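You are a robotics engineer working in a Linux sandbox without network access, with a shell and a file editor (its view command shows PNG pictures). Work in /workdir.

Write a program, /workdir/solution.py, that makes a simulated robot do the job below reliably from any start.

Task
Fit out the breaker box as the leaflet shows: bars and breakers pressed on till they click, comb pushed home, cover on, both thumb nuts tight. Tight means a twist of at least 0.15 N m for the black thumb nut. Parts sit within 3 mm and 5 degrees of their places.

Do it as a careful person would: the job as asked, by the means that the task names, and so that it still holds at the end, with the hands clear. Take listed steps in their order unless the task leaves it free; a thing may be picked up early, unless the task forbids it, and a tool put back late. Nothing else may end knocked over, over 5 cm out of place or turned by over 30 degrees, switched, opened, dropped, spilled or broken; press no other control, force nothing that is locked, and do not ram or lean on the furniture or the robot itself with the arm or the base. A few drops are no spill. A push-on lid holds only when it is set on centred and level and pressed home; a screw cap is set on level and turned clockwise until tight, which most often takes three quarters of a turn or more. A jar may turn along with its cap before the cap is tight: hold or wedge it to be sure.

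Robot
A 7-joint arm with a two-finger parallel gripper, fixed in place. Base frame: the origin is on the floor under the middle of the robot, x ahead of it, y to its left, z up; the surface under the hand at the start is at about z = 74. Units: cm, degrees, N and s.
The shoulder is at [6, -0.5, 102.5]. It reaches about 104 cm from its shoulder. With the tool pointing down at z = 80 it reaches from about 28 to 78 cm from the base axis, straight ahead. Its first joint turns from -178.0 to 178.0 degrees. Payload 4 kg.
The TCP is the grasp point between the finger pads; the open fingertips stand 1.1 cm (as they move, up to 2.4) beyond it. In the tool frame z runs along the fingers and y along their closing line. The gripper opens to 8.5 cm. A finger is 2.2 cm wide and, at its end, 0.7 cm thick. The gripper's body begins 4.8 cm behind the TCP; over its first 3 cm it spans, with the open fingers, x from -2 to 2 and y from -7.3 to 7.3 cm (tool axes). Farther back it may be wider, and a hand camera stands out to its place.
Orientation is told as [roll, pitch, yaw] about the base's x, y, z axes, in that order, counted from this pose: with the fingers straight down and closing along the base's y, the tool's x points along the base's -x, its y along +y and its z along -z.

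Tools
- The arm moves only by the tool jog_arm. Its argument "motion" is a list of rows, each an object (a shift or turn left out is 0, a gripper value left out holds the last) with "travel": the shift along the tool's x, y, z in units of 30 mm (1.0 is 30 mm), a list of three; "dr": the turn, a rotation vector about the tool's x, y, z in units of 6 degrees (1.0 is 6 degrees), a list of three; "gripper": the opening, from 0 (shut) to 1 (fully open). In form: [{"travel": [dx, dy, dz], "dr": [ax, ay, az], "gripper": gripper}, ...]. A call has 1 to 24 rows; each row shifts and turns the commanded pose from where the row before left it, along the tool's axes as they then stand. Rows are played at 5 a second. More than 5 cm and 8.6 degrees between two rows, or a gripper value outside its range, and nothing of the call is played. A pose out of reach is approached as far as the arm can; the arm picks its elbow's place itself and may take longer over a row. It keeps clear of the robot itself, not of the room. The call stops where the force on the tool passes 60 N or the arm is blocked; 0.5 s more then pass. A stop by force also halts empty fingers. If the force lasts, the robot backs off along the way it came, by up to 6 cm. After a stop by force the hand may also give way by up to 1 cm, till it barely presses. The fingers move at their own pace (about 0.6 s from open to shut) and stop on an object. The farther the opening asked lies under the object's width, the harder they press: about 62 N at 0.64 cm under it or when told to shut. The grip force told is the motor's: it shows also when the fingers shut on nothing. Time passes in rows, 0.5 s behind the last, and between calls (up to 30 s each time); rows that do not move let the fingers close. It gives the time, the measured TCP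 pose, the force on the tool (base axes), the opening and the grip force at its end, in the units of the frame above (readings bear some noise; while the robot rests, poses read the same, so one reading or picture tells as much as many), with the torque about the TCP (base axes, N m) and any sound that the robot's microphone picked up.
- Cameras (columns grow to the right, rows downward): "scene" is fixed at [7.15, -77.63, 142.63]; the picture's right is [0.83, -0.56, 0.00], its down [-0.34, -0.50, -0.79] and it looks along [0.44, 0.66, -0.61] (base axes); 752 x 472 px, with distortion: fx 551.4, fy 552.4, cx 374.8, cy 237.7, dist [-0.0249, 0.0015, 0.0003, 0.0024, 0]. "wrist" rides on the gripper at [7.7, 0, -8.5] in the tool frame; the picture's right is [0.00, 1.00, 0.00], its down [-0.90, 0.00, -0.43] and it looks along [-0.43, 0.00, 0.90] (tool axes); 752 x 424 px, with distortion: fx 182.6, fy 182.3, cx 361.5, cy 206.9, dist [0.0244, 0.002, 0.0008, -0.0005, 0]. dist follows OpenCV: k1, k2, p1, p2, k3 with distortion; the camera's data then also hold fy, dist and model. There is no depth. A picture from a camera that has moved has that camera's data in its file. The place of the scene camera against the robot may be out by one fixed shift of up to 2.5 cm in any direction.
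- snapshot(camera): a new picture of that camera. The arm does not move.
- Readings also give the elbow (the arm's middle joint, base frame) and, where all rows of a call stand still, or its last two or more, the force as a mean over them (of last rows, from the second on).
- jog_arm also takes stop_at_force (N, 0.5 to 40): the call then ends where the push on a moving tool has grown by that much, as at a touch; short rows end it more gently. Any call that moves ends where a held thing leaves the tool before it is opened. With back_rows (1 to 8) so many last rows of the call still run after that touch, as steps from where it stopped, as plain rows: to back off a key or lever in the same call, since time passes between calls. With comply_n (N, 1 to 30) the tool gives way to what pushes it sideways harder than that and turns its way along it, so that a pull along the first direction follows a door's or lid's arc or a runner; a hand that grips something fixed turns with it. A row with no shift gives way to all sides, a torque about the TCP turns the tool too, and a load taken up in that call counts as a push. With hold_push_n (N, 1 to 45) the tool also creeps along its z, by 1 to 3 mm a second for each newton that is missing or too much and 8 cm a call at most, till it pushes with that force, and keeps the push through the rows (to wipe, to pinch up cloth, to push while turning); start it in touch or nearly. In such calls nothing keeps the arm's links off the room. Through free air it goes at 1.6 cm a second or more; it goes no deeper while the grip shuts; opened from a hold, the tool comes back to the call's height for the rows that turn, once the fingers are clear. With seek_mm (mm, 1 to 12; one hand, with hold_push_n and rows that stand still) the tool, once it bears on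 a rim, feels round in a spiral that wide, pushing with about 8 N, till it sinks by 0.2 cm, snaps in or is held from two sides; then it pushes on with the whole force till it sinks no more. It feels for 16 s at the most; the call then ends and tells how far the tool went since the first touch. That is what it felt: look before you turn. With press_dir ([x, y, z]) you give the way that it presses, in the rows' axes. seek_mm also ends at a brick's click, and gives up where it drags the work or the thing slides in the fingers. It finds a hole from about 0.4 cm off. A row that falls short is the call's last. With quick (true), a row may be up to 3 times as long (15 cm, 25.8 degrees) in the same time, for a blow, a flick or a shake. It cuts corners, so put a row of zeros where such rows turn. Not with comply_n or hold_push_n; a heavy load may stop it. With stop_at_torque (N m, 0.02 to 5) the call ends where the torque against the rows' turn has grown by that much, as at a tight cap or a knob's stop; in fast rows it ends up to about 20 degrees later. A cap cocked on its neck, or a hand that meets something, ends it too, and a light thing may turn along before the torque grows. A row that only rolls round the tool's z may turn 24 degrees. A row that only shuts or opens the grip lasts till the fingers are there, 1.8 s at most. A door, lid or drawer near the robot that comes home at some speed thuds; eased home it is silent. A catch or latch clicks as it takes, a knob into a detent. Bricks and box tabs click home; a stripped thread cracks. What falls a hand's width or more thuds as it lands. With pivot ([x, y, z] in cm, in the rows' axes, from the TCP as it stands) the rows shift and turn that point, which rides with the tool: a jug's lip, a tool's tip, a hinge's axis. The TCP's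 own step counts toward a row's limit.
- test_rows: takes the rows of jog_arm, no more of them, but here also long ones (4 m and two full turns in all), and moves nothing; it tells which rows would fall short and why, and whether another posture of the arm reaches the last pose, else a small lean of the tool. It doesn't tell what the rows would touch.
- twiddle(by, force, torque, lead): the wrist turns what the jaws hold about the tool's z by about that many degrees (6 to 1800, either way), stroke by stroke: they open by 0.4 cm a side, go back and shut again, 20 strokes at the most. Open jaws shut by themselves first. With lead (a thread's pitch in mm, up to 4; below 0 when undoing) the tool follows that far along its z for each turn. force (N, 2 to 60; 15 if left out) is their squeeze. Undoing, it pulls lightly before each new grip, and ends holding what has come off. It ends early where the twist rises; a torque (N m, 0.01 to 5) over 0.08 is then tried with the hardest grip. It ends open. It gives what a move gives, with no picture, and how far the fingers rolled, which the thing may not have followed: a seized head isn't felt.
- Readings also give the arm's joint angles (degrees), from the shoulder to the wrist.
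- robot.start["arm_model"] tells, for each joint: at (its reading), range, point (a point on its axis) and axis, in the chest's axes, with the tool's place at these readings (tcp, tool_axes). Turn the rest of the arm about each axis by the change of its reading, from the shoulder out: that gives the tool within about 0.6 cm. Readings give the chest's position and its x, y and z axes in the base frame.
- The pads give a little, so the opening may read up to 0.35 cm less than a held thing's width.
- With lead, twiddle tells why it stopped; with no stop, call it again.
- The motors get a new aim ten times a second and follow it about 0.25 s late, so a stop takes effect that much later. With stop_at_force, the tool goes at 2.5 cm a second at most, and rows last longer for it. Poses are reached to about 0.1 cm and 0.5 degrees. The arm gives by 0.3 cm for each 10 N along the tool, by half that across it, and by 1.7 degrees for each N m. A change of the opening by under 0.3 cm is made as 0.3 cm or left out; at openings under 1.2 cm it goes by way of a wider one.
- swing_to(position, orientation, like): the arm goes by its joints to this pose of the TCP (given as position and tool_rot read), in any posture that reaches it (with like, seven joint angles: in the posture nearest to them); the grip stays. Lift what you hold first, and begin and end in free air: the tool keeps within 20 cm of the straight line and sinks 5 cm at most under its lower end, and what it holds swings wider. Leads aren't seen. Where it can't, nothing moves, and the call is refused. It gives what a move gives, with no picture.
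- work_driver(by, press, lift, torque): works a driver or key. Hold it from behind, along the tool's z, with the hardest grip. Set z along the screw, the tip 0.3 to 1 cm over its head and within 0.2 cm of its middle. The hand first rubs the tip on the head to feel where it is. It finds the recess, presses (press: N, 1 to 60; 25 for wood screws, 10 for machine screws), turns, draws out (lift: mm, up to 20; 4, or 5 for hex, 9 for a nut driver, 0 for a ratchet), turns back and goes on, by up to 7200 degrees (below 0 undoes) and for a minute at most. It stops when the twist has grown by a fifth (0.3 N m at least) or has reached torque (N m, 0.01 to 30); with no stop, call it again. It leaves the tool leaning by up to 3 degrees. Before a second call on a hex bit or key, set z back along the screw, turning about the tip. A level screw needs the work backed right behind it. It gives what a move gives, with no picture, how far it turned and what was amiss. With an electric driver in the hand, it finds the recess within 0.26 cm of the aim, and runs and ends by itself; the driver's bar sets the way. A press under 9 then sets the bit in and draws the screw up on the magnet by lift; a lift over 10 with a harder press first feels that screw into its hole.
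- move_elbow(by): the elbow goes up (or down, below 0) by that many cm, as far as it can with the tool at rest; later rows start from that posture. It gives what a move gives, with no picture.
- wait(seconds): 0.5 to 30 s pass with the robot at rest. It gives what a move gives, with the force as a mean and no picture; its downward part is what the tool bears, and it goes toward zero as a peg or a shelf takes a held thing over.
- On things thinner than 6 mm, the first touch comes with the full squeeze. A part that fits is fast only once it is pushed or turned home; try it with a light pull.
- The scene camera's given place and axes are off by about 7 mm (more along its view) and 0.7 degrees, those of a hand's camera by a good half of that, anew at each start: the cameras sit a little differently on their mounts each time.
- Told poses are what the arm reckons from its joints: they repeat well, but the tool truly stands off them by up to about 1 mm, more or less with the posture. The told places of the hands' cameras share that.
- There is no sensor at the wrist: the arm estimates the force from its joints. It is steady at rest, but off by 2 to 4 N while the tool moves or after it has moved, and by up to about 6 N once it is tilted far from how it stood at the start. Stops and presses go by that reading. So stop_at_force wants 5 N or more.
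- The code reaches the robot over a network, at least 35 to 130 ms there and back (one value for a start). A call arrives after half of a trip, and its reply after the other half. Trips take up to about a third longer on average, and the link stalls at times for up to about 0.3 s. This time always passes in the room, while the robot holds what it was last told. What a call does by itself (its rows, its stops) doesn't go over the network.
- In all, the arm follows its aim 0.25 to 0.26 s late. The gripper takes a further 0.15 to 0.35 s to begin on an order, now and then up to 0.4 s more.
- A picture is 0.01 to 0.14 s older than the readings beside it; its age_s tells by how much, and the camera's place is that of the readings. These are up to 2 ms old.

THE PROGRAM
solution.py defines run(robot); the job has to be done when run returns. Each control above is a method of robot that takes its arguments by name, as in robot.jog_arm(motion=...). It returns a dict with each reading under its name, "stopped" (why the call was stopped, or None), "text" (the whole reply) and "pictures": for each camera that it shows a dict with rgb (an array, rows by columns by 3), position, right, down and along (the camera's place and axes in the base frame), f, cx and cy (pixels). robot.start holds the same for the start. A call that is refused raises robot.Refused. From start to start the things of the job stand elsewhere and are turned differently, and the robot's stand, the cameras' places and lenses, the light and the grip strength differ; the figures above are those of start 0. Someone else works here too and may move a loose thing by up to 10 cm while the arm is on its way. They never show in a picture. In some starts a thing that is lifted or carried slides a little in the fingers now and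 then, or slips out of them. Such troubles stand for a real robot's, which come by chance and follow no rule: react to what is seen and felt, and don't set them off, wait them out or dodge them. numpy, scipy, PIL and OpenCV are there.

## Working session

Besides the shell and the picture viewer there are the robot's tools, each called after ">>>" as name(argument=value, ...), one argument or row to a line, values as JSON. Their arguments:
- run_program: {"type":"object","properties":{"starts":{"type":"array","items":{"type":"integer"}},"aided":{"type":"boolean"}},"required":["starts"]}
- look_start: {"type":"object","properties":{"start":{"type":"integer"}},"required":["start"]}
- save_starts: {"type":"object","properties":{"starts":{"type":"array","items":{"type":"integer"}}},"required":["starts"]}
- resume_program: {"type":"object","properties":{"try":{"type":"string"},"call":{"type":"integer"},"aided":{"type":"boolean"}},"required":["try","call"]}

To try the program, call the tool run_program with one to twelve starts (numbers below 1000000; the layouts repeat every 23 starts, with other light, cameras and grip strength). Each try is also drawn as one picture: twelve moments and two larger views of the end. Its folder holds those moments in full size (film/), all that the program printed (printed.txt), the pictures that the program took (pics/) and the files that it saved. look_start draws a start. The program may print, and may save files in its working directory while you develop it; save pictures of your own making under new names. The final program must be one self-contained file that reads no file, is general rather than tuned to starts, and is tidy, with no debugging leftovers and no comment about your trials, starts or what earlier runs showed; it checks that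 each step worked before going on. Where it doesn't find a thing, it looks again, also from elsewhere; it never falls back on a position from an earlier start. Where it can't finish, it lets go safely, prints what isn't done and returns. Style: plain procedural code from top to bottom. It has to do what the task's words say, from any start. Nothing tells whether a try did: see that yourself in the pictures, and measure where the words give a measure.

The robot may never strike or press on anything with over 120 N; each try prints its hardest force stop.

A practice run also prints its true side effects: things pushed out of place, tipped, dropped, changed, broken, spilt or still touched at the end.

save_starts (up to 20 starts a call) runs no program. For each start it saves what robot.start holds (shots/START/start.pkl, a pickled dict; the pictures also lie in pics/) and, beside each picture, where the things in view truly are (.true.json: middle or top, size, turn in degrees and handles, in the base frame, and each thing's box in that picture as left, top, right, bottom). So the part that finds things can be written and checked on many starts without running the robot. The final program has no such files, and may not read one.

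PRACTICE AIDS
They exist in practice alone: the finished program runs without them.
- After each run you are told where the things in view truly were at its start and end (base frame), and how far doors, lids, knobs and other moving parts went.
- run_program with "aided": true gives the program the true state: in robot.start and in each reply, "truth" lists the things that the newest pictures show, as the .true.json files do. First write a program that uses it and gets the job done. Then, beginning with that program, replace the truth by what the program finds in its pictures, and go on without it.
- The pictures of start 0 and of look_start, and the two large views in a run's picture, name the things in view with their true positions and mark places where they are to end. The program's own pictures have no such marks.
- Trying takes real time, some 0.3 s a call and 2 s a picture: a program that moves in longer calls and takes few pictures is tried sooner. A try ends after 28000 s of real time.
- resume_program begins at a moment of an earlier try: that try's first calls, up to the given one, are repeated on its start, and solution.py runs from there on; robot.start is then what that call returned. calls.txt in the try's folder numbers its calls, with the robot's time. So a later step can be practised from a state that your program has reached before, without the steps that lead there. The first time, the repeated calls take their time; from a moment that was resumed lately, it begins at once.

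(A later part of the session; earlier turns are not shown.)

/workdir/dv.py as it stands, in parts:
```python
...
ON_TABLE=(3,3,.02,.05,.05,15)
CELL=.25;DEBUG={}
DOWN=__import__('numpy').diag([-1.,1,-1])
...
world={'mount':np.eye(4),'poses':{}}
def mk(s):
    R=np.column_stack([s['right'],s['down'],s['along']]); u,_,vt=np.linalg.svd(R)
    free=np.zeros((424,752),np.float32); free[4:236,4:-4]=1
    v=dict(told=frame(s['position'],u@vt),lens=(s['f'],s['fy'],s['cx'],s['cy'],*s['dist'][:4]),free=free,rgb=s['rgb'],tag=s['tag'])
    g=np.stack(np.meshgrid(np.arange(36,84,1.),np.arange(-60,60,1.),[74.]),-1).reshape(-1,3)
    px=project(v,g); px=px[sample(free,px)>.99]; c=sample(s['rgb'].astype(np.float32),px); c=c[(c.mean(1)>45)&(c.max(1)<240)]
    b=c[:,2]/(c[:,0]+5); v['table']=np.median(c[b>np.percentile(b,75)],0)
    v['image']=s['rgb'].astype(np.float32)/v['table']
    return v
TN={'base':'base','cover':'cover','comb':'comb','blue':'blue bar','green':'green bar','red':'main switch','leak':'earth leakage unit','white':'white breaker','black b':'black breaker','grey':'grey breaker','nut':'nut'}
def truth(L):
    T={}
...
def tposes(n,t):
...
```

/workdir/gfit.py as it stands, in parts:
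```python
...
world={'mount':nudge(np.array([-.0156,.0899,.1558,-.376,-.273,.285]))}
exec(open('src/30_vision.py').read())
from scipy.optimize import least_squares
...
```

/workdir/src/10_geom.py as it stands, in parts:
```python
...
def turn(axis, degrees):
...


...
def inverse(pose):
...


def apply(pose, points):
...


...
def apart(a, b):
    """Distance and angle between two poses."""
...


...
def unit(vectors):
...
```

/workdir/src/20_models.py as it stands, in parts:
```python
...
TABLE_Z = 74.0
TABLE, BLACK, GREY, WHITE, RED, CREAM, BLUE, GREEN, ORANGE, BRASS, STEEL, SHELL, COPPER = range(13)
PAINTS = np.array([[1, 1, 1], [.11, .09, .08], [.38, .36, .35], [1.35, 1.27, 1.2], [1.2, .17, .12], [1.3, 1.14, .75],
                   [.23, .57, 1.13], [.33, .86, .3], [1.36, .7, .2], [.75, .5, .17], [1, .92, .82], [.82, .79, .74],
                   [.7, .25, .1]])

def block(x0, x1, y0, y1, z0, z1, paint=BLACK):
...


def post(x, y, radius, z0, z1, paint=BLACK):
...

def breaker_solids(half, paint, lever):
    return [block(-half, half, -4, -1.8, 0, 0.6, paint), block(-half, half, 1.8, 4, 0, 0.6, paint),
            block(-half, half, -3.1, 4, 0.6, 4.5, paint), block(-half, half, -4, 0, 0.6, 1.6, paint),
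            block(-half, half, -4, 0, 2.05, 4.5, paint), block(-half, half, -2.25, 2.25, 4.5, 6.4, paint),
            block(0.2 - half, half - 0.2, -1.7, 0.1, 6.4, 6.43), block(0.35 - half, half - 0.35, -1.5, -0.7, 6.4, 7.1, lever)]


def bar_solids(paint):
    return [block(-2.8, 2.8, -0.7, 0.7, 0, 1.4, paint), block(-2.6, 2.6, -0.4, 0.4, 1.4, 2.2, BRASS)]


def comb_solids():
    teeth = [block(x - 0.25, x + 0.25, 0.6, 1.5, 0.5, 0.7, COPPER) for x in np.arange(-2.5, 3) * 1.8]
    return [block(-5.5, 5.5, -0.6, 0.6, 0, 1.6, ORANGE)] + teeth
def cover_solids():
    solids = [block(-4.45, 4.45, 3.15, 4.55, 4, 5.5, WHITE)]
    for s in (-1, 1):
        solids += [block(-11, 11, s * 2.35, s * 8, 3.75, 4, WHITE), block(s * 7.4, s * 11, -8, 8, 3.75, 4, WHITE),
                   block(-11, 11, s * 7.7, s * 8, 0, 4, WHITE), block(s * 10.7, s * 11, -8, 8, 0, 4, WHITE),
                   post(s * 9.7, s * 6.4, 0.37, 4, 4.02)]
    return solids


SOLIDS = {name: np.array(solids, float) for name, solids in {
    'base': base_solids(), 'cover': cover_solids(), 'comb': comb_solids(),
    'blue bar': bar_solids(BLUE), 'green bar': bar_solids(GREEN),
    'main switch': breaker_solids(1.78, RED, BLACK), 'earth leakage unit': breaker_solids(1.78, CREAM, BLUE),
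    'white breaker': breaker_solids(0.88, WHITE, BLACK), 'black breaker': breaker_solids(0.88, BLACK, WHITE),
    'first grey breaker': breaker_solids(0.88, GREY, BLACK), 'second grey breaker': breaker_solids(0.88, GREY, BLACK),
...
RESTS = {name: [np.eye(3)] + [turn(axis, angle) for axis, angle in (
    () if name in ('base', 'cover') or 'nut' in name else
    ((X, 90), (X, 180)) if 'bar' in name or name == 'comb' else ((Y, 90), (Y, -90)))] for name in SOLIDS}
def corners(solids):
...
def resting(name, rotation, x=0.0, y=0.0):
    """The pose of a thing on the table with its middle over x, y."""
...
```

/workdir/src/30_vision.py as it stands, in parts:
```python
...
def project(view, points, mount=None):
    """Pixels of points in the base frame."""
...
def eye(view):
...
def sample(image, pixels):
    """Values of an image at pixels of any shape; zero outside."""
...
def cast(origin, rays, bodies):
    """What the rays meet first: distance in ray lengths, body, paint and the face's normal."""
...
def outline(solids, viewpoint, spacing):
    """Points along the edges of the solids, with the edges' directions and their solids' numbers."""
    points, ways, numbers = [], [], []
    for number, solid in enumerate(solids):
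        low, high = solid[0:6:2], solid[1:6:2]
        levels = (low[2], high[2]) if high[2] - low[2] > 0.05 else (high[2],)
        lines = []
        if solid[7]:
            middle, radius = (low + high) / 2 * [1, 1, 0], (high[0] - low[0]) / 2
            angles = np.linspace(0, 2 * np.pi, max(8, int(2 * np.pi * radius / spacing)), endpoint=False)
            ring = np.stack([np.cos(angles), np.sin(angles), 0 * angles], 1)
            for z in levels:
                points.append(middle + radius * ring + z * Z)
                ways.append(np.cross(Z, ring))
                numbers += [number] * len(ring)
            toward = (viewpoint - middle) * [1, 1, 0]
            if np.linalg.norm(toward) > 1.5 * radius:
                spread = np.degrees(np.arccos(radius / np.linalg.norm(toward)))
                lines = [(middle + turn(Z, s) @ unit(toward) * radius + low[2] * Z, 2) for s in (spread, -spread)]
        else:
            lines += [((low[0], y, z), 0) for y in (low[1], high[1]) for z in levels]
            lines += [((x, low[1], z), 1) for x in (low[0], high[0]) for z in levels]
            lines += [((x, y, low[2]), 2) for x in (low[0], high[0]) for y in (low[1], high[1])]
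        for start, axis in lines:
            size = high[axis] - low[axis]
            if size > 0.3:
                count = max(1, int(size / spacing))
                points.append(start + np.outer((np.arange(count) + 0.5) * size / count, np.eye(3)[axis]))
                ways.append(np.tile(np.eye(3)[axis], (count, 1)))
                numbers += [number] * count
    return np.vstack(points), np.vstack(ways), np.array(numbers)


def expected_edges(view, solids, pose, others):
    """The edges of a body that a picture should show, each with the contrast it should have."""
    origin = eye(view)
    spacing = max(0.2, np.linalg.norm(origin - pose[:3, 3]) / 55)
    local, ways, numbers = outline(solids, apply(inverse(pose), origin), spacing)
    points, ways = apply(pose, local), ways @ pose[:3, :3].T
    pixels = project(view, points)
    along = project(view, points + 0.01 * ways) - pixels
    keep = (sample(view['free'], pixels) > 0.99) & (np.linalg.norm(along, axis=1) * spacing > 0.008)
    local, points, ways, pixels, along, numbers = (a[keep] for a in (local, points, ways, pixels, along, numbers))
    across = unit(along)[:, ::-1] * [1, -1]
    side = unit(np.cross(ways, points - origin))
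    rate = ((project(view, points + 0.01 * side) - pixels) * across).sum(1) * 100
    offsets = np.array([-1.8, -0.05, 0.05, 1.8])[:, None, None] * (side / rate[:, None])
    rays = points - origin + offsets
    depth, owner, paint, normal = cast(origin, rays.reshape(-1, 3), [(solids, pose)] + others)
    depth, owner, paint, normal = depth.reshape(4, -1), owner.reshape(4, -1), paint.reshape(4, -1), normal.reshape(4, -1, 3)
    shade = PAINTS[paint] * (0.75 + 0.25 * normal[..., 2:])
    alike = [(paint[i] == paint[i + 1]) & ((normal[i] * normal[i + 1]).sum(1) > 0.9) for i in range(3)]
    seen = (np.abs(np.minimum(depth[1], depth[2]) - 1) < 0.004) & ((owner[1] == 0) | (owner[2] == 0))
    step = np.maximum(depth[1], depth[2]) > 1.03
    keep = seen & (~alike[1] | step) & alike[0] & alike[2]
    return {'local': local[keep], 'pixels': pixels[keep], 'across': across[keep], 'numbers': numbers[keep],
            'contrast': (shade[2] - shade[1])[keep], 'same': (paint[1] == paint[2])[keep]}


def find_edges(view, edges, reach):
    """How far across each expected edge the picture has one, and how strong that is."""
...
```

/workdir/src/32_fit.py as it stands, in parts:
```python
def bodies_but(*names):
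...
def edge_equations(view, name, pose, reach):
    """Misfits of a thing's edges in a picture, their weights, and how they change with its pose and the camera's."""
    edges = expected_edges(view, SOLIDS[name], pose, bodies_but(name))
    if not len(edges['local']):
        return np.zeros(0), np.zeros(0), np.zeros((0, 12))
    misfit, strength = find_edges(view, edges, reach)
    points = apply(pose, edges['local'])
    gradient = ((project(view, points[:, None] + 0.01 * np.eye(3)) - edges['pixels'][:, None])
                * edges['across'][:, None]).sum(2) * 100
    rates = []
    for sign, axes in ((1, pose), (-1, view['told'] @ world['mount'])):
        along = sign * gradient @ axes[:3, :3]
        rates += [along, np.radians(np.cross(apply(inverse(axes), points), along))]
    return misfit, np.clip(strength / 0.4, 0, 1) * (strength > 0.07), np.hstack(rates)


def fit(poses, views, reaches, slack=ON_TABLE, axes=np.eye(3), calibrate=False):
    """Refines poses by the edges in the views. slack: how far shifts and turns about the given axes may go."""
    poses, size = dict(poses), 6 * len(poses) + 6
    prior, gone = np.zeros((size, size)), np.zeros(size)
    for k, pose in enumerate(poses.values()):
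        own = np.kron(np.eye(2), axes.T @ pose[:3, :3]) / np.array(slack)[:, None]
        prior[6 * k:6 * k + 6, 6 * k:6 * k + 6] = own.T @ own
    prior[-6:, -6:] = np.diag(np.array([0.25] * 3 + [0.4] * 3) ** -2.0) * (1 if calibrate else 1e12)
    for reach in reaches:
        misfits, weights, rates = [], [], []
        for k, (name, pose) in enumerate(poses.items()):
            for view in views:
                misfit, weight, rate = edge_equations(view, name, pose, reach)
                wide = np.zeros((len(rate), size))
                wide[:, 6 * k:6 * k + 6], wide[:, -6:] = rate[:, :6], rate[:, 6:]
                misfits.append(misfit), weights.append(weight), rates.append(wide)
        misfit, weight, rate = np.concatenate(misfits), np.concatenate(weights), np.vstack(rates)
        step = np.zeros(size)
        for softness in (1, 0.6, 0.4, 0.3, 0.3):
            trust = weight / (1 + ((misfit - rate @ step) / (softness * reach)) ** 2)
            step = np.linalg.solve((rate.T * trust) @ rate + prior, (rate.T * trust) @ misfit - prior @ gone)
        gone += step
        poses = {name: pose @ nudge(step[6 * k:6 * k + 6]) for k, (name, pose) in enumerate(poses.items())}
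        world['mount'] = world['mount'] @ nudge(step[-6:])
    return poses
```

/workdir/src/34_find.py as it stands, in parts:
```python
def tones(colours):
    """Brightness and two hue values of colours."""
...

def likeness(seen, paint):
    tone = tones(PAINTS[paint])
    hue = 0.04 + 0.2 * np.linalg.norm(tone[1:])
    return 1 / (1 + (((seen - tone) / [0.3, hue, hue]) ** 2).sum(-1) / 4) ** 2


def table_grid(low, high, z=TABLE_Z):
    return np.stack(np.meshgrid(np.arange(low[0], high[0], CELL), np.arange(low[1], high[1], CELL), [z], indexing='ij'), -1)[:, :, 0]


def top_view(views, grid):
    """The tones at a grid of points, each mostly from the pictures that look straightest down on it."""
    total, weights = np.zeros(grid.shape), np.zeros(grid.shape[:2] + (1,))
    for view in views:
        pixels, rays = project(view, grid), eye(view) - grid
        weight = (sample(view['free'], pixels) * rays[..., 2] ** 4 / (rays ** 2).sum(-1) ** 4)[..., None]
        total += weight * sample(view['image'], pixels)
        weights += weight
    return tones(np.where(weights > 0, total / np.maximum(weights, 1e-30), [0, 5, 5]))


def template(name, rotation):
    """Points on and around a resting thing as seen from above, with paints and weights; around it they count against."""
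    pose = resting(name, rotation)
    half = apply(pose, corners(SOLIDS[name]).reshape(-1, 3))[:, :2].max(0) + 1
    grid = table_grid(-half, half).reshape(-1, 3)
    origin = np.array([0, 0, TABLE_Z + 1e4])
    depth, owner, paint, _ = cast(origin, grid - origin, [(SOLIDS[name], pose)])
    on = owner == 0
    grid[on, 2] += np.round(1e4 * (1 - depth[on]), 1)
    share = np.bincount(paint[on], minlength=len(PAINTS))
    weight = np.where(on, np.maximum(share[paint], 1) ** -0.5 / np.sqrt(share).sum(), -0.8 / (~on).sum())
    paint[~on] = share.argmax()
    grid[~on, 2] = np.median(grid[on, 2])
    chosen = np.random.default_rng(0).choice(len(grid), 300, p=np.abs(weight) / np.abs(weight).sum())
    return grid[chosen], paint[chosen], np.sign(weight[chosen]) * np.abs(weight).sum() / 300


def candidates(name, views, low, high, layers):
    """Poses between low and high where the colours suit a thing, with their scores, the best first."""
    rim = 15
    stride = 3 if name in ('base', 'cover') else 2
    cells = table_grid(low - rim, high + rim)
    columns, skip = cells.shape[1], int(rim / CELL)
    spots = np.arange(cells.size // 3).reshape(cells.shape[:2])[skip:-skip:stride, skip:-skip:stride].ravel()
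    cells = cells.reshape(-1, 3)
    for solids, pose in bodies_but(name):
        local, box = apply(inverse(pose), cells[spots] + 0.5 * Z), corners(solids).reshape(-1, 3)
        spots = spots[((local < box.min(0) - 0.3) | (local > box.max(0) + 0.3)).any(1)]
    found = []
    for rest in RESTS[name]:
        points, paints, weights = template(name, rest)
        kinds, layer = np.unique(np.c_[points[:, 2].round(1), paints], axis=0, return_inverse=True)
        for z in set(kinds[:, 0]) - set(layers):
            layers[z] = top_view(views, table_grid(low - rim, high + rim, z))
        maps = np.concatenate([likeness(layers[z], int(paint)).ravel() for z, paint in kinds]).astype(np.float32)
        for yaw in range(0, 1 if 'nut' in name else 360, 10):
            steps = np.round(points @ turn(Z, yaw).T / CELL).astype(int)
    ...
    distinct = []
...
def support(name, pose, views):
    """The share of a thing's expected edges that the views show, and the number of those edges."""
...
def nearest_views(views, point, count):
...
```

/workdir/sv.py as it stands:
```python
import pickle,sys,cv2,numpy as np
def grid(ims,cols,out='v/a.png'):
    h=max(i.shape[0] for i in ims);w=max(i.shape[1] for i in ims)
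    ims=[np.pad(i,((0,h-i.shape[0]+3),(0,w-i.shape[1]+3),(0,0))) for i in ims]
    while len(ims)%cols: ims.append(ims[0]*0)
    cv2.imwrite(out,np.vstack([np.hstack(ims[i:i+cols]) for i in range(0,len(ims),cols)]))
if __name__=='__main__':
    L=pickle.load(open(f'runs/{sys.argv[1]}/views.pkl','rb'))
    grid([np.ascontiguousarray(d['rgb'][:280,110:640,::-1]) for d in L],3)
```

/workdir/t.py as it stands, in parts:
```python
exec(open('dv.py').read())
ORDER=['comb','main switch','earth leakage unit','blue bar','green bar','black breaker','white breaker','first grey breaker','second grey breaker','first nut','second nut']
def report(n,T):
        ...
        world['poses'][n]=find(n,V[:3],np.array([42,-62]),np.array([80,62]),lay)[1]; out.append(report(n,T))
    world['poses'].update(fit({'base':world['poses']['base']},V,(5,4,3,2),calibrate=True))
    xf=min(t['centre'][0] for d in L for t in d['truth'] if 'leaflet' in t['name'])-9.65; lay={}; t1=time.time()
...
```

```bash
cd /workdir; python - <<'E'
s=open('src/34_find.py').read()
i=s.index('def likeness'); j=s.index('def table_grid')
s=s[:i]+'''def likeness(seen, paint):
    """From 0 to 1, how well tones suit a paint, which may lie in the shade."""
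    tone = tones(PAINTS[paint]).astype(np.float32)
    off = seen - tone
    light = np.maximum(np.abs(off[..., 0] + 0.1) - 0.25, 0) / 0.18
    hue = (off[..., 1] ** 2 + off[..., 2] ** 2) / (0.035 + 0.2 * np.linalg.norm(tone[1:])) ** 2
    return 1 / (1 + (light ** 2 + hue) / 4) ** 2


'''+s[j:]
i=s.index('def top_view'); j=s.index('def template')
s=s[:i]+'''def paint_map(views, grid, paint):
    """How well all views agree on a paint at a grid of points; those that look straight down count most."""
    total, weights = -3e-12, 1e-12
    for view in views:
        if paint not in view['likeness']:
            view['likeness'][paint] = np.log(0.02 + likeness(view['tones'], paint)).astype(np.float32)
        pixels, rays = project(view, grid), eye(view) - grid
        weight = sample(view['free'], pixels) * rays[..., 2] ** 3 / (rays ** 2).sum(-1) ** 3
        total, weights = total + weight * sample(view['likeness'][paint], pixels), weights + weight
    return np.exp(total / weights).astype(np.float32)


'''+s[j:]
s=s.replace('''        for z in set(kinds[:, 0]) - set(layers):
            layers[z] = top_view(views, table_grid(low - rim, high + rim, z))
        maps = np.concatenate([likeness(layers[z], int(paint)).ravel() for z, paint in kinds]).astype(np.float32)
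''','''        maps = np.concatenate([paint_map(views, cells + (z - TABLE_Z) * Z, int(paint)) for z, paint in kinds])
''').replace(', layers)',')').replace("rim = 15","rim = np.linalg.norm(np.ptp(corners(SOLIDS[name]), axis=(0, 1))) / 2 + 2")
open('src/34_find.py','w').write(s)
s=open('dv.py').read()
s=s.replace("    return v\n","    v['tones']=tones(v['image']).astype(np.float32); v['likeness']={}\n    return v\n").replace('CELL=.25','CELL=.3')
open('dv.py','w').write(s)
s=open('t.py').read().replace(',lay)',')')
open('t.py','w').write(s)
E
export OMP_NUM_THREADS=1 OPENBLAS_NUM_THREADS=1; python t.py 0 > o0.txt 2>&1 & python t.py 1 > o1.txt 2>&1; wait; cat o0.txt o1.txt | head -7
```

```text
start24 4 8 base 0.22+0.30 o0.13 BAD0.6,8 | cover 0.46+0.80 o0.69 BAD0.4,180 | comb 0.49+0.42 o0.27 f0.01 | main  0.30+0.30 o0.14 BAD0.7,0 | earth 0.40+0.69 o0.44 | blue  0.41+0.77 o0.57 | green 0.53+0.62 o0.52 | black 0.22+0.22 o0.05 f0.07 BAD3.3,179 | white 0.45+0.48 o0.16 BAD60.3,-129 | first 0.27+0.16 f0.03 BAD3.0,-168 | secon 0.25+0.17 o0.02 BAD2.1,-151 | first 0.32+0.50 | secon 0.31+0.49
start26 4 7 base 0.18+0.35 o0.09 BAD1.9,-7 | cover 0.36+0.34 o0.14 BAD79.3,-178 | comb 0.40+0.52 f0.05 BAD1.1,-180 | main  0.34+0.19 f0.03 BAD2.2,-178 | earth 0.59+0.33 BAD0.6,0 | blue  0.12+0.29 o0.05 BAD22.1,0 | green 0.12+0.31 o0.10 BAD11.5,0 | black 0.19+0.16 o0.04 BAD3.5,155 | white 0.42+0.15 o0.03 f0.10 BAD58.1,-142 | first 0.20+0.20 BAD19.8,59 | secon 0.22+0.15 o0.01 BAD7.7,-36 | first 0.25+0.46 BAD0.7,0 | secon 0.21+0.32 o0.15 BAD0.8,0
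start28 3 7 base 0.36+0.75 o0.71 | cover 0.59+0.85 o0.74 f0.02 | comb 0.38+0.52 o0.27 f0.05 BAD0.1,179 | main  0.73+0.66 | earth 0.74+0.83 | blue  0.38+0.75 o0.60 | green 0.49+0.71 o0.49 | black 0.28+0.55 o0.35 | white 0.39+0.71 o0.49 | first 0.30+0.15 f0.05 BAD3.1,-159 | secon 0.27+0.15 o0.02 f0.01 BAD3.1,-117 | first 0.37+0.53 | secon 0.30+0.53
start30 3 7 base 0.20+0.55 o0.37 BAD0.6,0 | cover 0.69+0.53 f0.03 BAD0.6,0 | comb 0.40+0.58 f0.07 | main  0.32+0.35 o0.18 BAD0.6,0 | earth 0.39+0.31 o0.06 f0.06 BAD0.5,9 | blue  0.44+0.67 o0.46 | green 0.45+0.78 o0.49 | black 0.25+0.31 o0.18 BAD0.2,-18 | white 0.42+0.30 o0.07 BAD54.8,-152 | first 0.36+0.12 f0.06 BAD4.2,-109 | secon 0.32+0.14 o0.03 f0.00 BAD6.0,27 | first 0.28+0.51 | secon 0.17+0.49 o0.21
start37 4 7 base 0.25+0.51 o0.30 BAD1.1,-0 | cover 0.53+0.48 o0.35 BAD1.4,-0 | comb 0.47+0.64 f0.05 BAD0.7,-0 | main  0.28+0.39 o0.17 f0.10 | earth 0.43+0.51 | blue  0.32+0.62 o0.35 | green 0.47+0.57 | black 0.19+0.07 o0.02 f0.00 BAD62.3,45 | white 0.40+0.35 o0.21 BAD64.5,-46 | first 0.30+0.26 f0.05 BAD2.8,-169 | secon 0.35+0.10 o0.05 f0.02 BAD7.9,87 | first 0.21+0.48 | secon 0.22+0.46 o0.28
start43 3 6 base 0.35+0.67 o0.53 BAD0.5,-0 | cover 0.44+0.82 o0.71 f0.01 | comb 0.44+0.68 f0.02 | main  0.39+0.48 o0.42 | earth 0.40+0.70 o0.49 | blue  0.45+0.81 | green 0.49+0.65 f0.00 | black 0.32+0.44 o0.37 | white 0.46+0.68 o0.45 | first 0.31+0.44 | secon 0.31+0.18 f0.05 BAD3.8,-176 | first 0.36+0.58 | secon 0.29+0.54
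start25 4 8 base 0.32+0.37 o0.16 BAD2.0,2 | cover 0.56+0.44 o0.38 f0.10 | comb 0.43+0.51 f0.08 BAD0.8,1 | main  0.30+0.28 o0.01 f0.02 BAD0.9,179 | earth 0.39+0.35 o0.06 f0.04 | blue  0.40+0.65 o0.43 f0.05 | green 0.52+0.64 o0.49 | black 0.35+0.47 o0.39 | white 0.43+0.53 o0.43 | first 0.40+0.21 f0.10 BAD19.8,117 | secon 0.30+0.36 o0.03 BAD0.4,5 | first 0.36+0.43 | secon 0.30+0.48 o0.33
```

```bash
cd /workdir; cat >> dv.py <<'E'
def show(v,n,p,k=4,pad=8):
    e=expected_edges(v,SOLIDS[n],p,bodies_but(n))
    if not len(e['pixels']): return np.zeros((9,9,3),np.uint8)
    off,st=find_edges(v,e,2); lo=np.maximum(e['pixels'].min(0).astype(int)-pad,0); hi=e['pixels'].max(0).astype(int)+pad
    im=cv2.resize(np.ascontiguousarray(v['rgb'][lo[1]:hi[1],lo[0]:hi[0],::-1]),None,fx=k,fy=k,interpolation=cv2.INTER_CUBIC)
    im=cv2.LUT(im,(255*(np.arange(256)/255)**0.7).astype(np.uint8))
    for q,o,s in zip(e['pixels'],off,st): cv2.circle(im,tuple(np.round((q-lo+.5)*k-.5).astype(int)),1,(0,255,0) if s>.1 and abs(o)<.8 else (0,0,255) if s>.1 else (255,0,255),-1)
    return im
E
cat > t2.py <<'E'
exec(open('dv.py').read())
L=pickle.load(open('runs/021_start24/views.pkl','rb')); V=[mk(s) for s in L]; T=truth(L)
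world['poses']={n:tposes(n,t)[0] for n,t in T.items() if not t['tilt']}
world['poses'].update(fit(world['poses'],V,(4,3,2,1.5),calibrate=True))
ims=[]
for n in('first grey breaker','black breaker','main switch'):
    p=world['poses'][n]; near=nearest_views(V[7:],p[:3,3],3); ims+=[show(v,n,p,3) for v in near]; print(n,[np.round(support(n,p,[v]),2) for v in near])
    pts,pa,w=template(n,np.eye(3)); P=(pts-[0,0,74])@p[:3,:3].T+p[:3,3]; val=np.array([paint_map(V[7:],P[i:i+1],int(pa[i]))[0] for i in range(300)])
    for key in np.unique(np.c_[pts[:,2].round(1),pa,np.sign(w)],axis=0):
        m=(np.c_[pts[:,2].round(1),pa,np.sign(w)]==key).all(1); print('  ',key,m.sum(),val[m].mean().round(2))
for z,pa in((80.4,GREY),(78.5,GREY),(75.8,GREY),(80.4,BLACK),(80.4,RED)):
    ims.append(cv2.resize(np.repeat((paint_map(V[7:],table_grid([52,0],[80,32],z),pa)*250).astype(np.uint8)[::-1,::-1,None],3,2),None,fx=3,fy=3))
grid(ims,5)
E
python t2.py
```

```text
first grey breaker [array([ 0.51, 36.  ]), array([ 0.56, 58.  ]), array([ 0.56, 70.  ])]
   [78.5  2.   1. ] 58 0.46
   [80.4  1.   1. ] 30 0.38
   [80.4  2.  -1. ] 137 0.29
   [80.4  2.   1. ] 57 0.44
   [81.1  1.   1. ] 18 0.56
black breaker [array([ 0.4, 75. ]), array([ 0.49, 79.  ]), array([ 0.39, 48.  ])]
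   [78.5  1.   1. ] 63 0.25
   [80.4  1.  -1. ] 137 0.25
   [80.4  1.   1. ] 69 0.32
   [81.1  3.   1. ] 31 0.68
main switch [array([  0.35, 115.  ]), array([  0.44, 115.  ]), array([  0.49, 100.  ])]
   [78.5  4.   1. ] 64 0.55
   [80.4  1.   1. ] 34 0.16
   [80.4  4.  -1. ] 144 0.13
   [80.4  4.   1. ] 41 0.68
   [81.1  1.   1. ] 17 0.21
```

View /workdir/v/a.png

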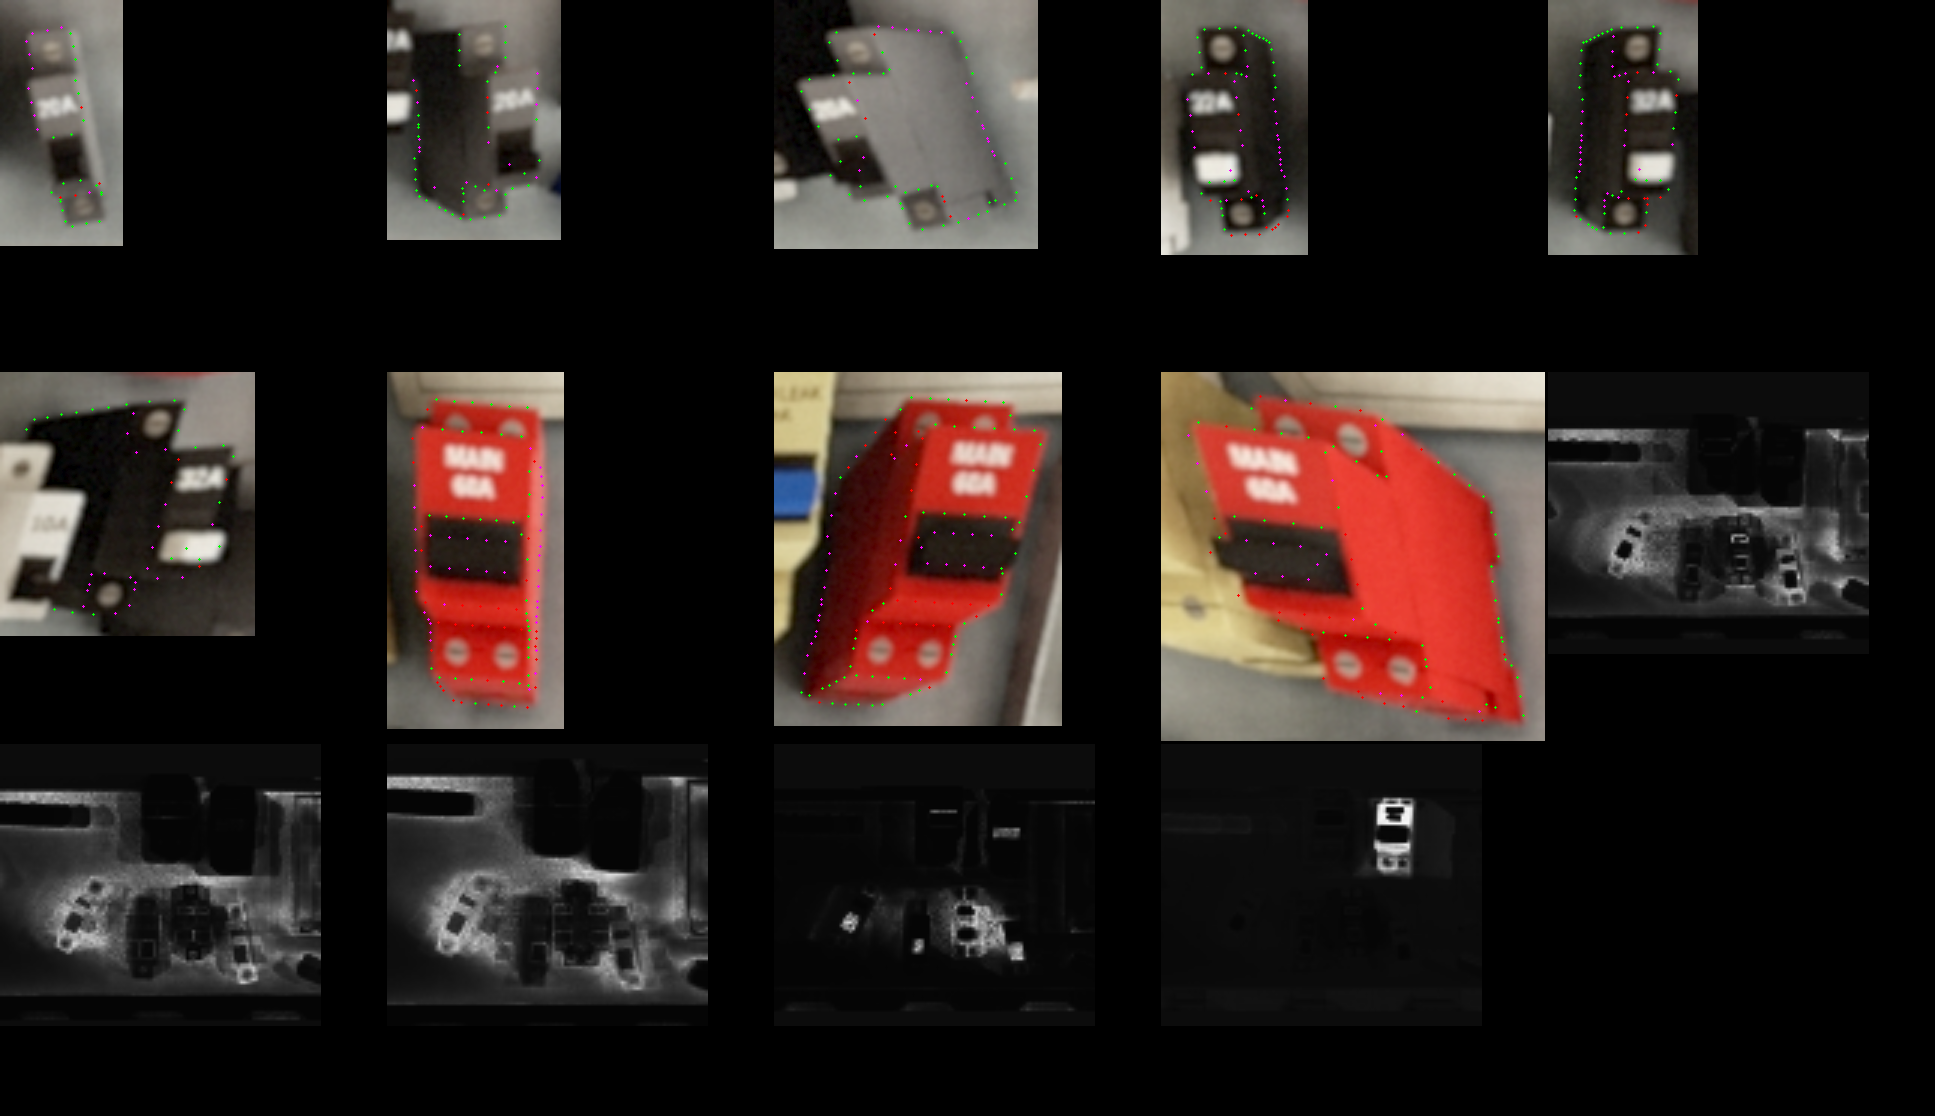

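```bash
cd /workdir; python - <<'E'
s=open('src/20_models.py').read()
s=s.replace("COPPER = range(13)","COPPER, LIGHT_PRINT, DARK_PRINT = range(15)").replace("[.7, .25, .1]])","[.7, .25, .1], [.95, .9, .88], [.9, .85, .8]])")
i=s.index('def breaker_solids'); j=s.index('def bar_solids')
s=s[:i]+'''def breaker_solids(half, paint, lever):
    solids = [block(-half, half, -4, -1.8, 0, 0.6, paint), block(-half, half, 1.8, 4, 0, 0.6, paint),
              block(-half, half, -3.1, 4, 0.6, 4.5, paint), block(-half, half, -4, 0, 0.6, 1.6, paint),
              block(-half, half, -4, 0, 2.05, 4.5, paint), block(-half, half, -2.25, 2.25, 4.5, 6.4, paint),
              block(0.2 - half, half - 0.2, -1.7, 0.1, 6.4, 6.43),
              block(0.35 - half, half - 0.35, -1.5, -0.7, 6.4, 7.1, lever)]
    solids += [post(x, y, 0.42, 4.5, 4.54, SHELL) for x in {0.88 - half, half - 0.88} for y in (-3.15, 3.15)]
    if paint in (GREY, BLACK):
        solids.append(block(-0.7, 0.7, 0.8, 1.5, 6.4, 6.41, LIGHT_PRINT))
    return solids


'''+s[j:]
s=s.replace("solids = [block(-4.45, 4.45, 3.15, 4.55, 4, 5.5, WHITE)]","solids = [block(-4.45, 4.45, 3.15, 4.55, 4, 5.5, WHITE), block(-6.8, -4, -4.1, -3.3, 4, 4.01, DARK_PRINT)]")
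open('src/20_models.py','w').write(s)

s=open('src/30_vision.py').read()
s=s.replace('''    for number, solid in enumerate(solids):
        low,''','''    for solid in solids[solids[:, 6] < LIGHT_PRINT]:
        low,''').replace("                numbers += [number] * len(ring)\n","").replace("                numbers += [number] * count\n","").replace("points, ways, numbers = [], [], []","points, ways = [], []").replace(", np.array(numbers)","").replace(" and their solids' numbers","").replace(", with the edges' directions",", and the edges' directions")
s=s.replace("local, ways, numbers = outline","local, ways = outline").replace("local, points, ways, pixels, along, numbers = (a[keep] for a in (local, points, ways, pixels, along, numbers))","points, ways, pixels, along = points[keep], ways[keep], pixels[keep], along[keep]")
i=s.index("    return {'local'")
s=s[:i]+'''    return {'points': points[keep], 'pixels': pixels[keep], 'across': across[keep],
            'contrast': (shade[2] - shade[1])[keep], 'same': (paint[1] == paint[2])[keep]}


def find_edges(view, edges, reach):
    """How far across each expected edge the picture has one, and how strong that is."""
    offsets = np.arange(-reach - 1.5, reach + 1.6, 0.5)
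    across, rows = edges['across'], np.arange(len(edges['across']))
    line = edges['pixels'][:, None] + offsets[None, :, None] * across[:, None]
    along = (across[:, ::-1] * [1, -1])[:, None]
    profile = sum(sample(view['image'], line + k * along) for k in (-1, 0, 1)) / 3
    slope = (profile[:, 4:] - profile[:, :-4]) * 0.5 + (profile[:, 3:-1] - profile[:, 1:-3])
    slope /= 0.35 + 0.8 * profile[:, 2:-2].mean(2, keepdims=True)
    offsets = offsets[3:-3]
    signed = (slope * unit(edges['contrast'])[:, None]).sum(2)
    sure = (np.linalg.norm(edges['contrast'], axis=1) > 0.6) & ~edges['same']
    response = np.where(sure[:, None], signed, np.linalg.norm(slope, axis=2))
    left, middle, right = response[:, :-2], response[:, 1:-1], response[:, 2:]
    peaks = np.sqrt(np.where((middle >= left) & (middle > right), np.maximum(middle, 0), 0))
    centre = np.zeros(len(rows))
    if reach > 3:
        # All edges first vote for one common shift of the picture.
        shifts = np.mgrid[-reach:reach + 0.1, -reach:reach + 0.1].reshape(2, -1)
        shifts = across @ shifts[:, np.linalg.norm(shifts, axis=0) <= reach - 1]
        votes = peaks @ np.exp(-0.5 * ((offsets[:, None] - offsets) / 1.2) ** 2)
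        centre = shifts[:, votes[rows[:, None], np.round((shifts - offsets[0]) * 2).astype(int)].sum(0).argmax()]
    best = (peaks * np.exp(-0.5 * ((offsets - centre[:, None]) / min(reach, 3)) ** 2)).argmax(1)
    left, middle, right = left[rows, best], middle[rows, best], right[rows, best]
    fine = np.clip(0.25 * (right - left) / np.maximum(2 * middle - left - right, 1e-6), -0.25, 0.25)
    return offsets[best] + fine, peaks[rows, best] ** 2
'''
open('src/30_vision.py','w').write(s)

s=open('src/32_fit.py').read()
s=s.replace("if not len(edges['local']):\n        return np.zeros(0), np.zeros(0), np.zeros((0, 12))","if not len(edges['points']):\n        return np.zeros(0), np.zeros(0), np.zeros(0), np.zeros((0, 12))").replace("points = apply(pose, edges['local'])","points = edges['points']")
s=s.replace("return misfit, np.clip(strength / 0.4, 0, 1) * (strength > 0.07), np.hstack(rates)","plainness = np.clip(np.linalg.norm(edges['contrast'], axis=1), 0.15, 1)\n    return misfit, np.clip(strength / 0.5, 0, 1) * (strength > 0.08), plainness, np.hstack(rates)").replace("misfit, weight, rate = edge_equations","misfit, weight, _, rate = edge_equations")
open('src/32_fit.py','w').write(s)
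E
cat > src/34_find.py <<'E'

def tones(colours):
    """Colours on a scale where differences in brightness and in hue count about alike."""
    logs = np.log(colours + 0.15)
    return np.stack([logs.mean(-1), 1.5 * (logs[..., 0] - logs[..., 1]), 1.5 * (logs[..., 2] - logs[..., 1])], -1)


def table_grid(low, high):
    xs, ys = np.arange(low[0], high[0], CELL), np.arange(low[1], high[1], CELL)
    return np.stack(np.meshgrid(xs, ys, [TABLE_Z], indexing='ij'), -1)[:, :, 0]


def top_view(views, grid):
    """The tones at a grid of points, each mostly from the pictures that look straightest down on it."""
    total, weights = 1e-16 * np.ones(3), 1e-16
    for view in views:
        pixels, rays = project(view, grid), eye(view) - grid
        weight = (sample(view['free'], pixels) * rays[..., 2] ** 4 / (rays ** 2).sum(-1) ** 4)[..., None]
        total, weights = total + weight * sample(view['image'], pixels), weights + weight
    return tones(total / weights).astype(np.float32)


def template(name, rotation):
    """Points on and around a resting thing as seen from above, and the tones they should have."""
    pose = resting(name, rotation)
    half = apply(pose, corners(SOLIDS[name]).reshape(-1, 3))[:, :2].max(0) + 0.9
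    grid = table_grid(-half, half).reshape(-1, 3)
    origin = np.array([0, 0, TABLE_Z + 1e4])
    depth, owner, paint, _ = cast(origin, grid - origin, [(SOLIDS[name], pose)])
    on = owner == 0
    grid[on, 2] += np.round(1e4 * (1 - depth[on]), 1)
    grid[~on, 2] = grid[on, 2].max() if name != 'base' else TABLE_Z
    share = np.bincount(paint)[paint] ** -0.5 * np.where(on, 1, 0.7)
    chosen = np.random.default_rng(0).choice(len(grid), 240, p=share / share.sum())
    return grid[chosen], tones(PAINTS[paint[chosen]] * np.where(on[chosen], 1, 0.75)[:, None]).astype(np.float32)


def resemblance(seen, wanted):
    """1 where rows of tones equal those wanted but for their brightness, 0 for bare table."""
    light = seen[..., 0].mean(-1), wanted[:, 0].mean()
    count = len(wanted)
    both = seen.reshape(seen.shape[:-2] + (-1,)) @ wanted.ravel() - count * light[0] * light[1]
    power = np.einsum('...ij,...ij', seen, seen) + (wanted ** 2).sum() - count * (light[0] ** 2 + light[1] ** 2)
    return 2 * both / power - 0.4 * np.maximum(np.abs(light[0] - light[1]) - 0.25, 0)


def candidates(name, views, low, high):
    """Poses between low and high where the colours suit a thing, with their scores, the best first."""
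    rim = int((np.linalg.norm(np.ptp(corners(SOLIDS[name]), axis=(0, 1))) / 2 + 2) / CELL)
    stride = 3 if name in ('base', 'cover') else 2
    cells = table_grid(low - rim * CELL, high + rim * CELL)
    columns = cells.shape[1]
    spots = np.arange(cells.size // 3).reshape(cells.shape[:2])[rim:-rim:stride, rim:-rim:stride].ravel()
    cells = cells.reshape(-1, 3)
    for solids, pose in bodies_but(name):
        local, box = apply(inverse(pose), cells[spots] + 0.5 * Z), corners(solids).reshape(-1, 3)
        spots = spots[((local < box.min(0) - 0.3) | (local > box.max(0) + 0.3)).any(1)]
    around = (np.arange(-1, 2)[:, None] * columns + np.arange(-1, 2)).ravel()
    found = []
    for rest in RESTS[name]:
        points, wanted = template(name, rest)
        levels, layer = np.unique(points[:, 2], return_inverse=True)
        maps = np.concatenate([top_view(views, cells + (z - TABLE_Z) * Z) for z in levels])
        for yaw in range(0, 1 if 'nut' in name else 360, 10):
            steps = np.round(points @ turn(Z, yaw).T / CELL).astype(int)
            offsets = layer * len(cells) + steps[:, 0] * columns + steps[:, 1]
            rough = resemblance(maps.take(spots[:, None] + offsets[:32], 0), wanted[:32])
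            best = np.unique(spots[np.argsort(rough)[-25:], None] + around)
            scores = resemblance(maps.take(best[:, None] + offsets, 0), wanted)
            found += [(scores[k], turn(Z, yaw) @ rest, *cells[best[k], :2]) for k in np.argsort(scores)[-20:]]
    distinct = []
    for score, rotation, x, y in sorted(found, key=lambda entry: -entry[0])[:300]:
        pose = resting(name, rotation, x, y)
        if len(distinct) < 6 and all(np.max(np.divide(apart(pose, other), (2, 25))) > 1 for _, other in distinct):
            distinct.append((score, pose))
    return distinct


def support(name, pose, views):
    """The share of a thing's expected edges that the views show, and the number of those edges."""
    misfit, weight, plainness = (np.concatenate(part) for part in zip(
        *[edge_equations(view, name, pose, 2)[:3] for view in views]))
    return (plainness * np.minimum(2 * weight, 1) * np.exp(-0.5 * misfit ** 2)).sum() / (plainness.sum() + 2), len(misfit)


def nearest_views(views, point, count):
    return sorted(views, key=lambda view: np.linalg.norm(eye(view) - point) + 99 * (1 - sample(view['free'], project(view, point))))[:count]


def find(name, views, low, high):
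    """Searches the views for a thing on the table between low and high; returns a score and its pose."""
    results = []
    for score, pose in candidates(name, views, low, high):
        if results and score < results[0][2] - 0.3:
            break
        near = nearest_views(views, pose[:3, 3], 3)
        pose = fit({name: pose}, near, (5, 3, 2))[name]
        results.append((score + support(name, pose, near)[0], pose, score))
    if DEBUG is not None: DEBUG[name]=results
    return max(results, key=lambda result: result[0])[:2]
E
sed -i "s/V,(5,4,3,2),calibrate/V,(12,6,3,2),calibrate/" t.py
export OMP_NUM_THREADS=1 OPENBLAS_NUM_THREADS=1; python t.py 0 > o0.txt 2>&1 & python t.py 1 > o1.txt 2>&1; wait; cat o0.txt o1.txt | sed 's/ 0\./ ./g; s/+0\./+./g; s/o0\./o./g; s/f0\./f./g'
```

```text
start24 3 9 base .87+.66 o.54 | cover .58+.43 o.19 BAD0.7,-3 | comb .92+.46 o.30 f.07 | main  .81+.19 f.01 BAD1.9,-120 | earth .69+.63 o.58 | blue  .83+.78 o.55 | green .94+.68 | black .61+.25 o.06 f.04 BAD2.9,69 | white .80+.12 o.02 f.00 BAD43.1,5 | first .78+.50 | secon .80+.17 o.10 BAD20.0,-98 | first .92+.50 | secon .69+.31 o.24 BAD19.2,0
start26 3 9 base .90+.63 o.54 BAD1.3,0 | cover .56+.33 o.02 BAD24.7,-107 | comb .89+.73 f.08 | main  .85+.16 f.00 BAD2.1,53 | earth .78+.85 o.71 | blue  .82+.70 | green .91+.68 | black .66+.27 o.01 f.02 BAD4.5,-13 | white .82+.74 o.54 | first .73+.62 | secon .75+.13 f.01 BAD34.8,39 | first .85+.73 | secon .62+.46 o.20 BAD33.8,0
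start28 3 8 base .88+.81 o.82 | cover .67+.83 o.69 | comb .89+.56 o.29 f.09 | main  .92+.71 f.06 | earth .66+.82 o.74 | blue  .87+.77 o.62 | green .95+.72 | black .62+.25 o.03 f.01 BAD3.5,56 | white .73+.51 o.14 BAD10.6,6 | first .79+.12 f.03 BAD16.5,-78 | secon .68+.14 o.01 BAD7.0,-78 | first .90+.50 | secon .94+.33
start30 3 8 base .87+.64 o.69 BAD0.6,0 | cover .64+.25 o.02 BAD18.5,171 | comb .84+.64 o.34 f.08 | main  .84+.24 f.04 BAD1.9,-39 | earth .68+.74 o.62 | blue  .86+.72 | green .92+.81 | black .56+.76 o.38 BAD0.1,180 | white .75+.76 o.43 | first .74+.66 | secon .72+.42 o.19 BAD0.4,-10 | first .93+.65 | secon .81+.62 o.42
start37 3 9 base .81+.57 o.43 BAD1.1,-0 | cover .66+.19 o.02 BAD13.1,140 | comb .91+.73 | main  .84+.26 f.03 BAD1.8,32 | earth .79+.86 | blue  .84+.87 o.82 | green .93+.75 | black .63+.34 o.09 f.01 BAD2.9,-21 | white .74+.80 o.52 | first .73+.71 | secon .66+.32 o.01 BAD3.1,-21 | first .95+.75 | secon .93+.73
start43 3 10 base .87+.69 o.81 BAD0.5,-0 | cover .57+.22 o.05 BAD1.0,-9 | comb .89+.63 f.01 | main  .84+.23 f.07 BAD1.9,-89 | earth .69+.64 o.50 | blue  .86+.80 o.72 | green .92+.68 | black .62+.29 o.12 f.03 BAD11.1,-120 | white .82+.17 f.02 BAD42.9,-28 | first .65+.45 | secon .75+.18 o.11 BAD31.1,-84 | first .83+.50 | secon .56+.30 o.12 BAD34.0,0
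start25 3 9 base .88+.63 o.60 | cover .62+.25 o.03 BAD37.1,-134 | comb .85+.64 BAD0.1,-179 | main  .83+.21 f.01 BAD1.8,-13 | earth .69+.68 o.54 | blue  .85+.76 | green .93+.78 | black .57+.72 o.44 | white .78+.31 o.24 BAD75.9,-39 | first .68+.60 | secon .68+.16 f.01 BAD31.6,92 | first .84+.63 | secon .69+.33 o.25 BAD32.2,0
start27 3 9 base .86+.78 o.59 BAD0.5,-0 | cover .66+.18 o.10 BAD17.3,-81 | comb .89+.61 f.08 | main  .77+.63 o.49 | earth .70+.74 o.64 | blue  .80+.74 o.53 | green .56+.80 o.57 | black .57+.25 o.05 BAD12.2,-173 | white .78+.19 o.13 BAD71.4,-35 | first .68+.13 f.04 BAD4.4,-20 | secon .60+.17 o.12 f.07 BAD4.0,39 | first .55+.35 BAD39.2,0 | secon .55+.30 o.02 BAD48.5,0
start29 3 8 base .84+.68 o.66 BAD0.6,0 | cover .70+.77 o.52 BAD0.7,-0 | comb .84+.71 o.36 f.06 | main  .80+.69 o.40 | earth .67+.83 o.78 | blue  .71+.71 | green .94+.78 | black .59+.24 o.04 f.06 BAD2.7,162 | white .71+.70 o.50 | first .76+.72 | secon .64+.45 o.30 BAD0.6,-10 | first .93+.74 | secon .79+.72 o.52
start34 3 9 base .89+.74 o.68 BAD0.7,0 | cover .62+.72 o.57 BAD0.7,-180 | comb .90+.51 f.00 BAD0.5,1 | main  .92+.66 f.08 | earth .77+.71 | blue  .86+.81 | green .63+.91 o.70 | black .70+.27 o.18 f.05 BAD2.9,163 | white .78+.65 o.31 | first .74+.75 | secon .68+.64 o.45 | first .93+.56 | secon .91+.54 o.71
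start40 4 13 base .89+.57 o.68 BAD0.5,-0 | cover .65+.19 o.04 BAD2.6,-173 | comb .88+.52 | main  .93+.73 f.04 | earth .82+.67 | blue  .83+.76 f.04 | green .55+.64 o.38 | black .57+.27 o.04 f.01 BAD3.1,-160 | white .74+.47 o.28 BAD7.6,-26 | first .68+.57 | secon .80+.09 o.12 f.03 BAD26.1,-120 | first .91+.66 | secon .91+.62
start44 4 12 base .91+.70 o.62 | cover .69+.54 o.39 f.03 BAD0.4,-179 | comb .89+.75 | main  .78+.69 o.51 | earth .67+.79 o.68 | blue  .75+.85 | green .94+.77 | black .64+.29 o.02 f.04 BAD14.1,1 | white .78+.76 o.63 | first .68+.65 | secon .82+.25 o.28 BAD35.1,-88 | first .92+.70 | secon .89+.58 o.38
```

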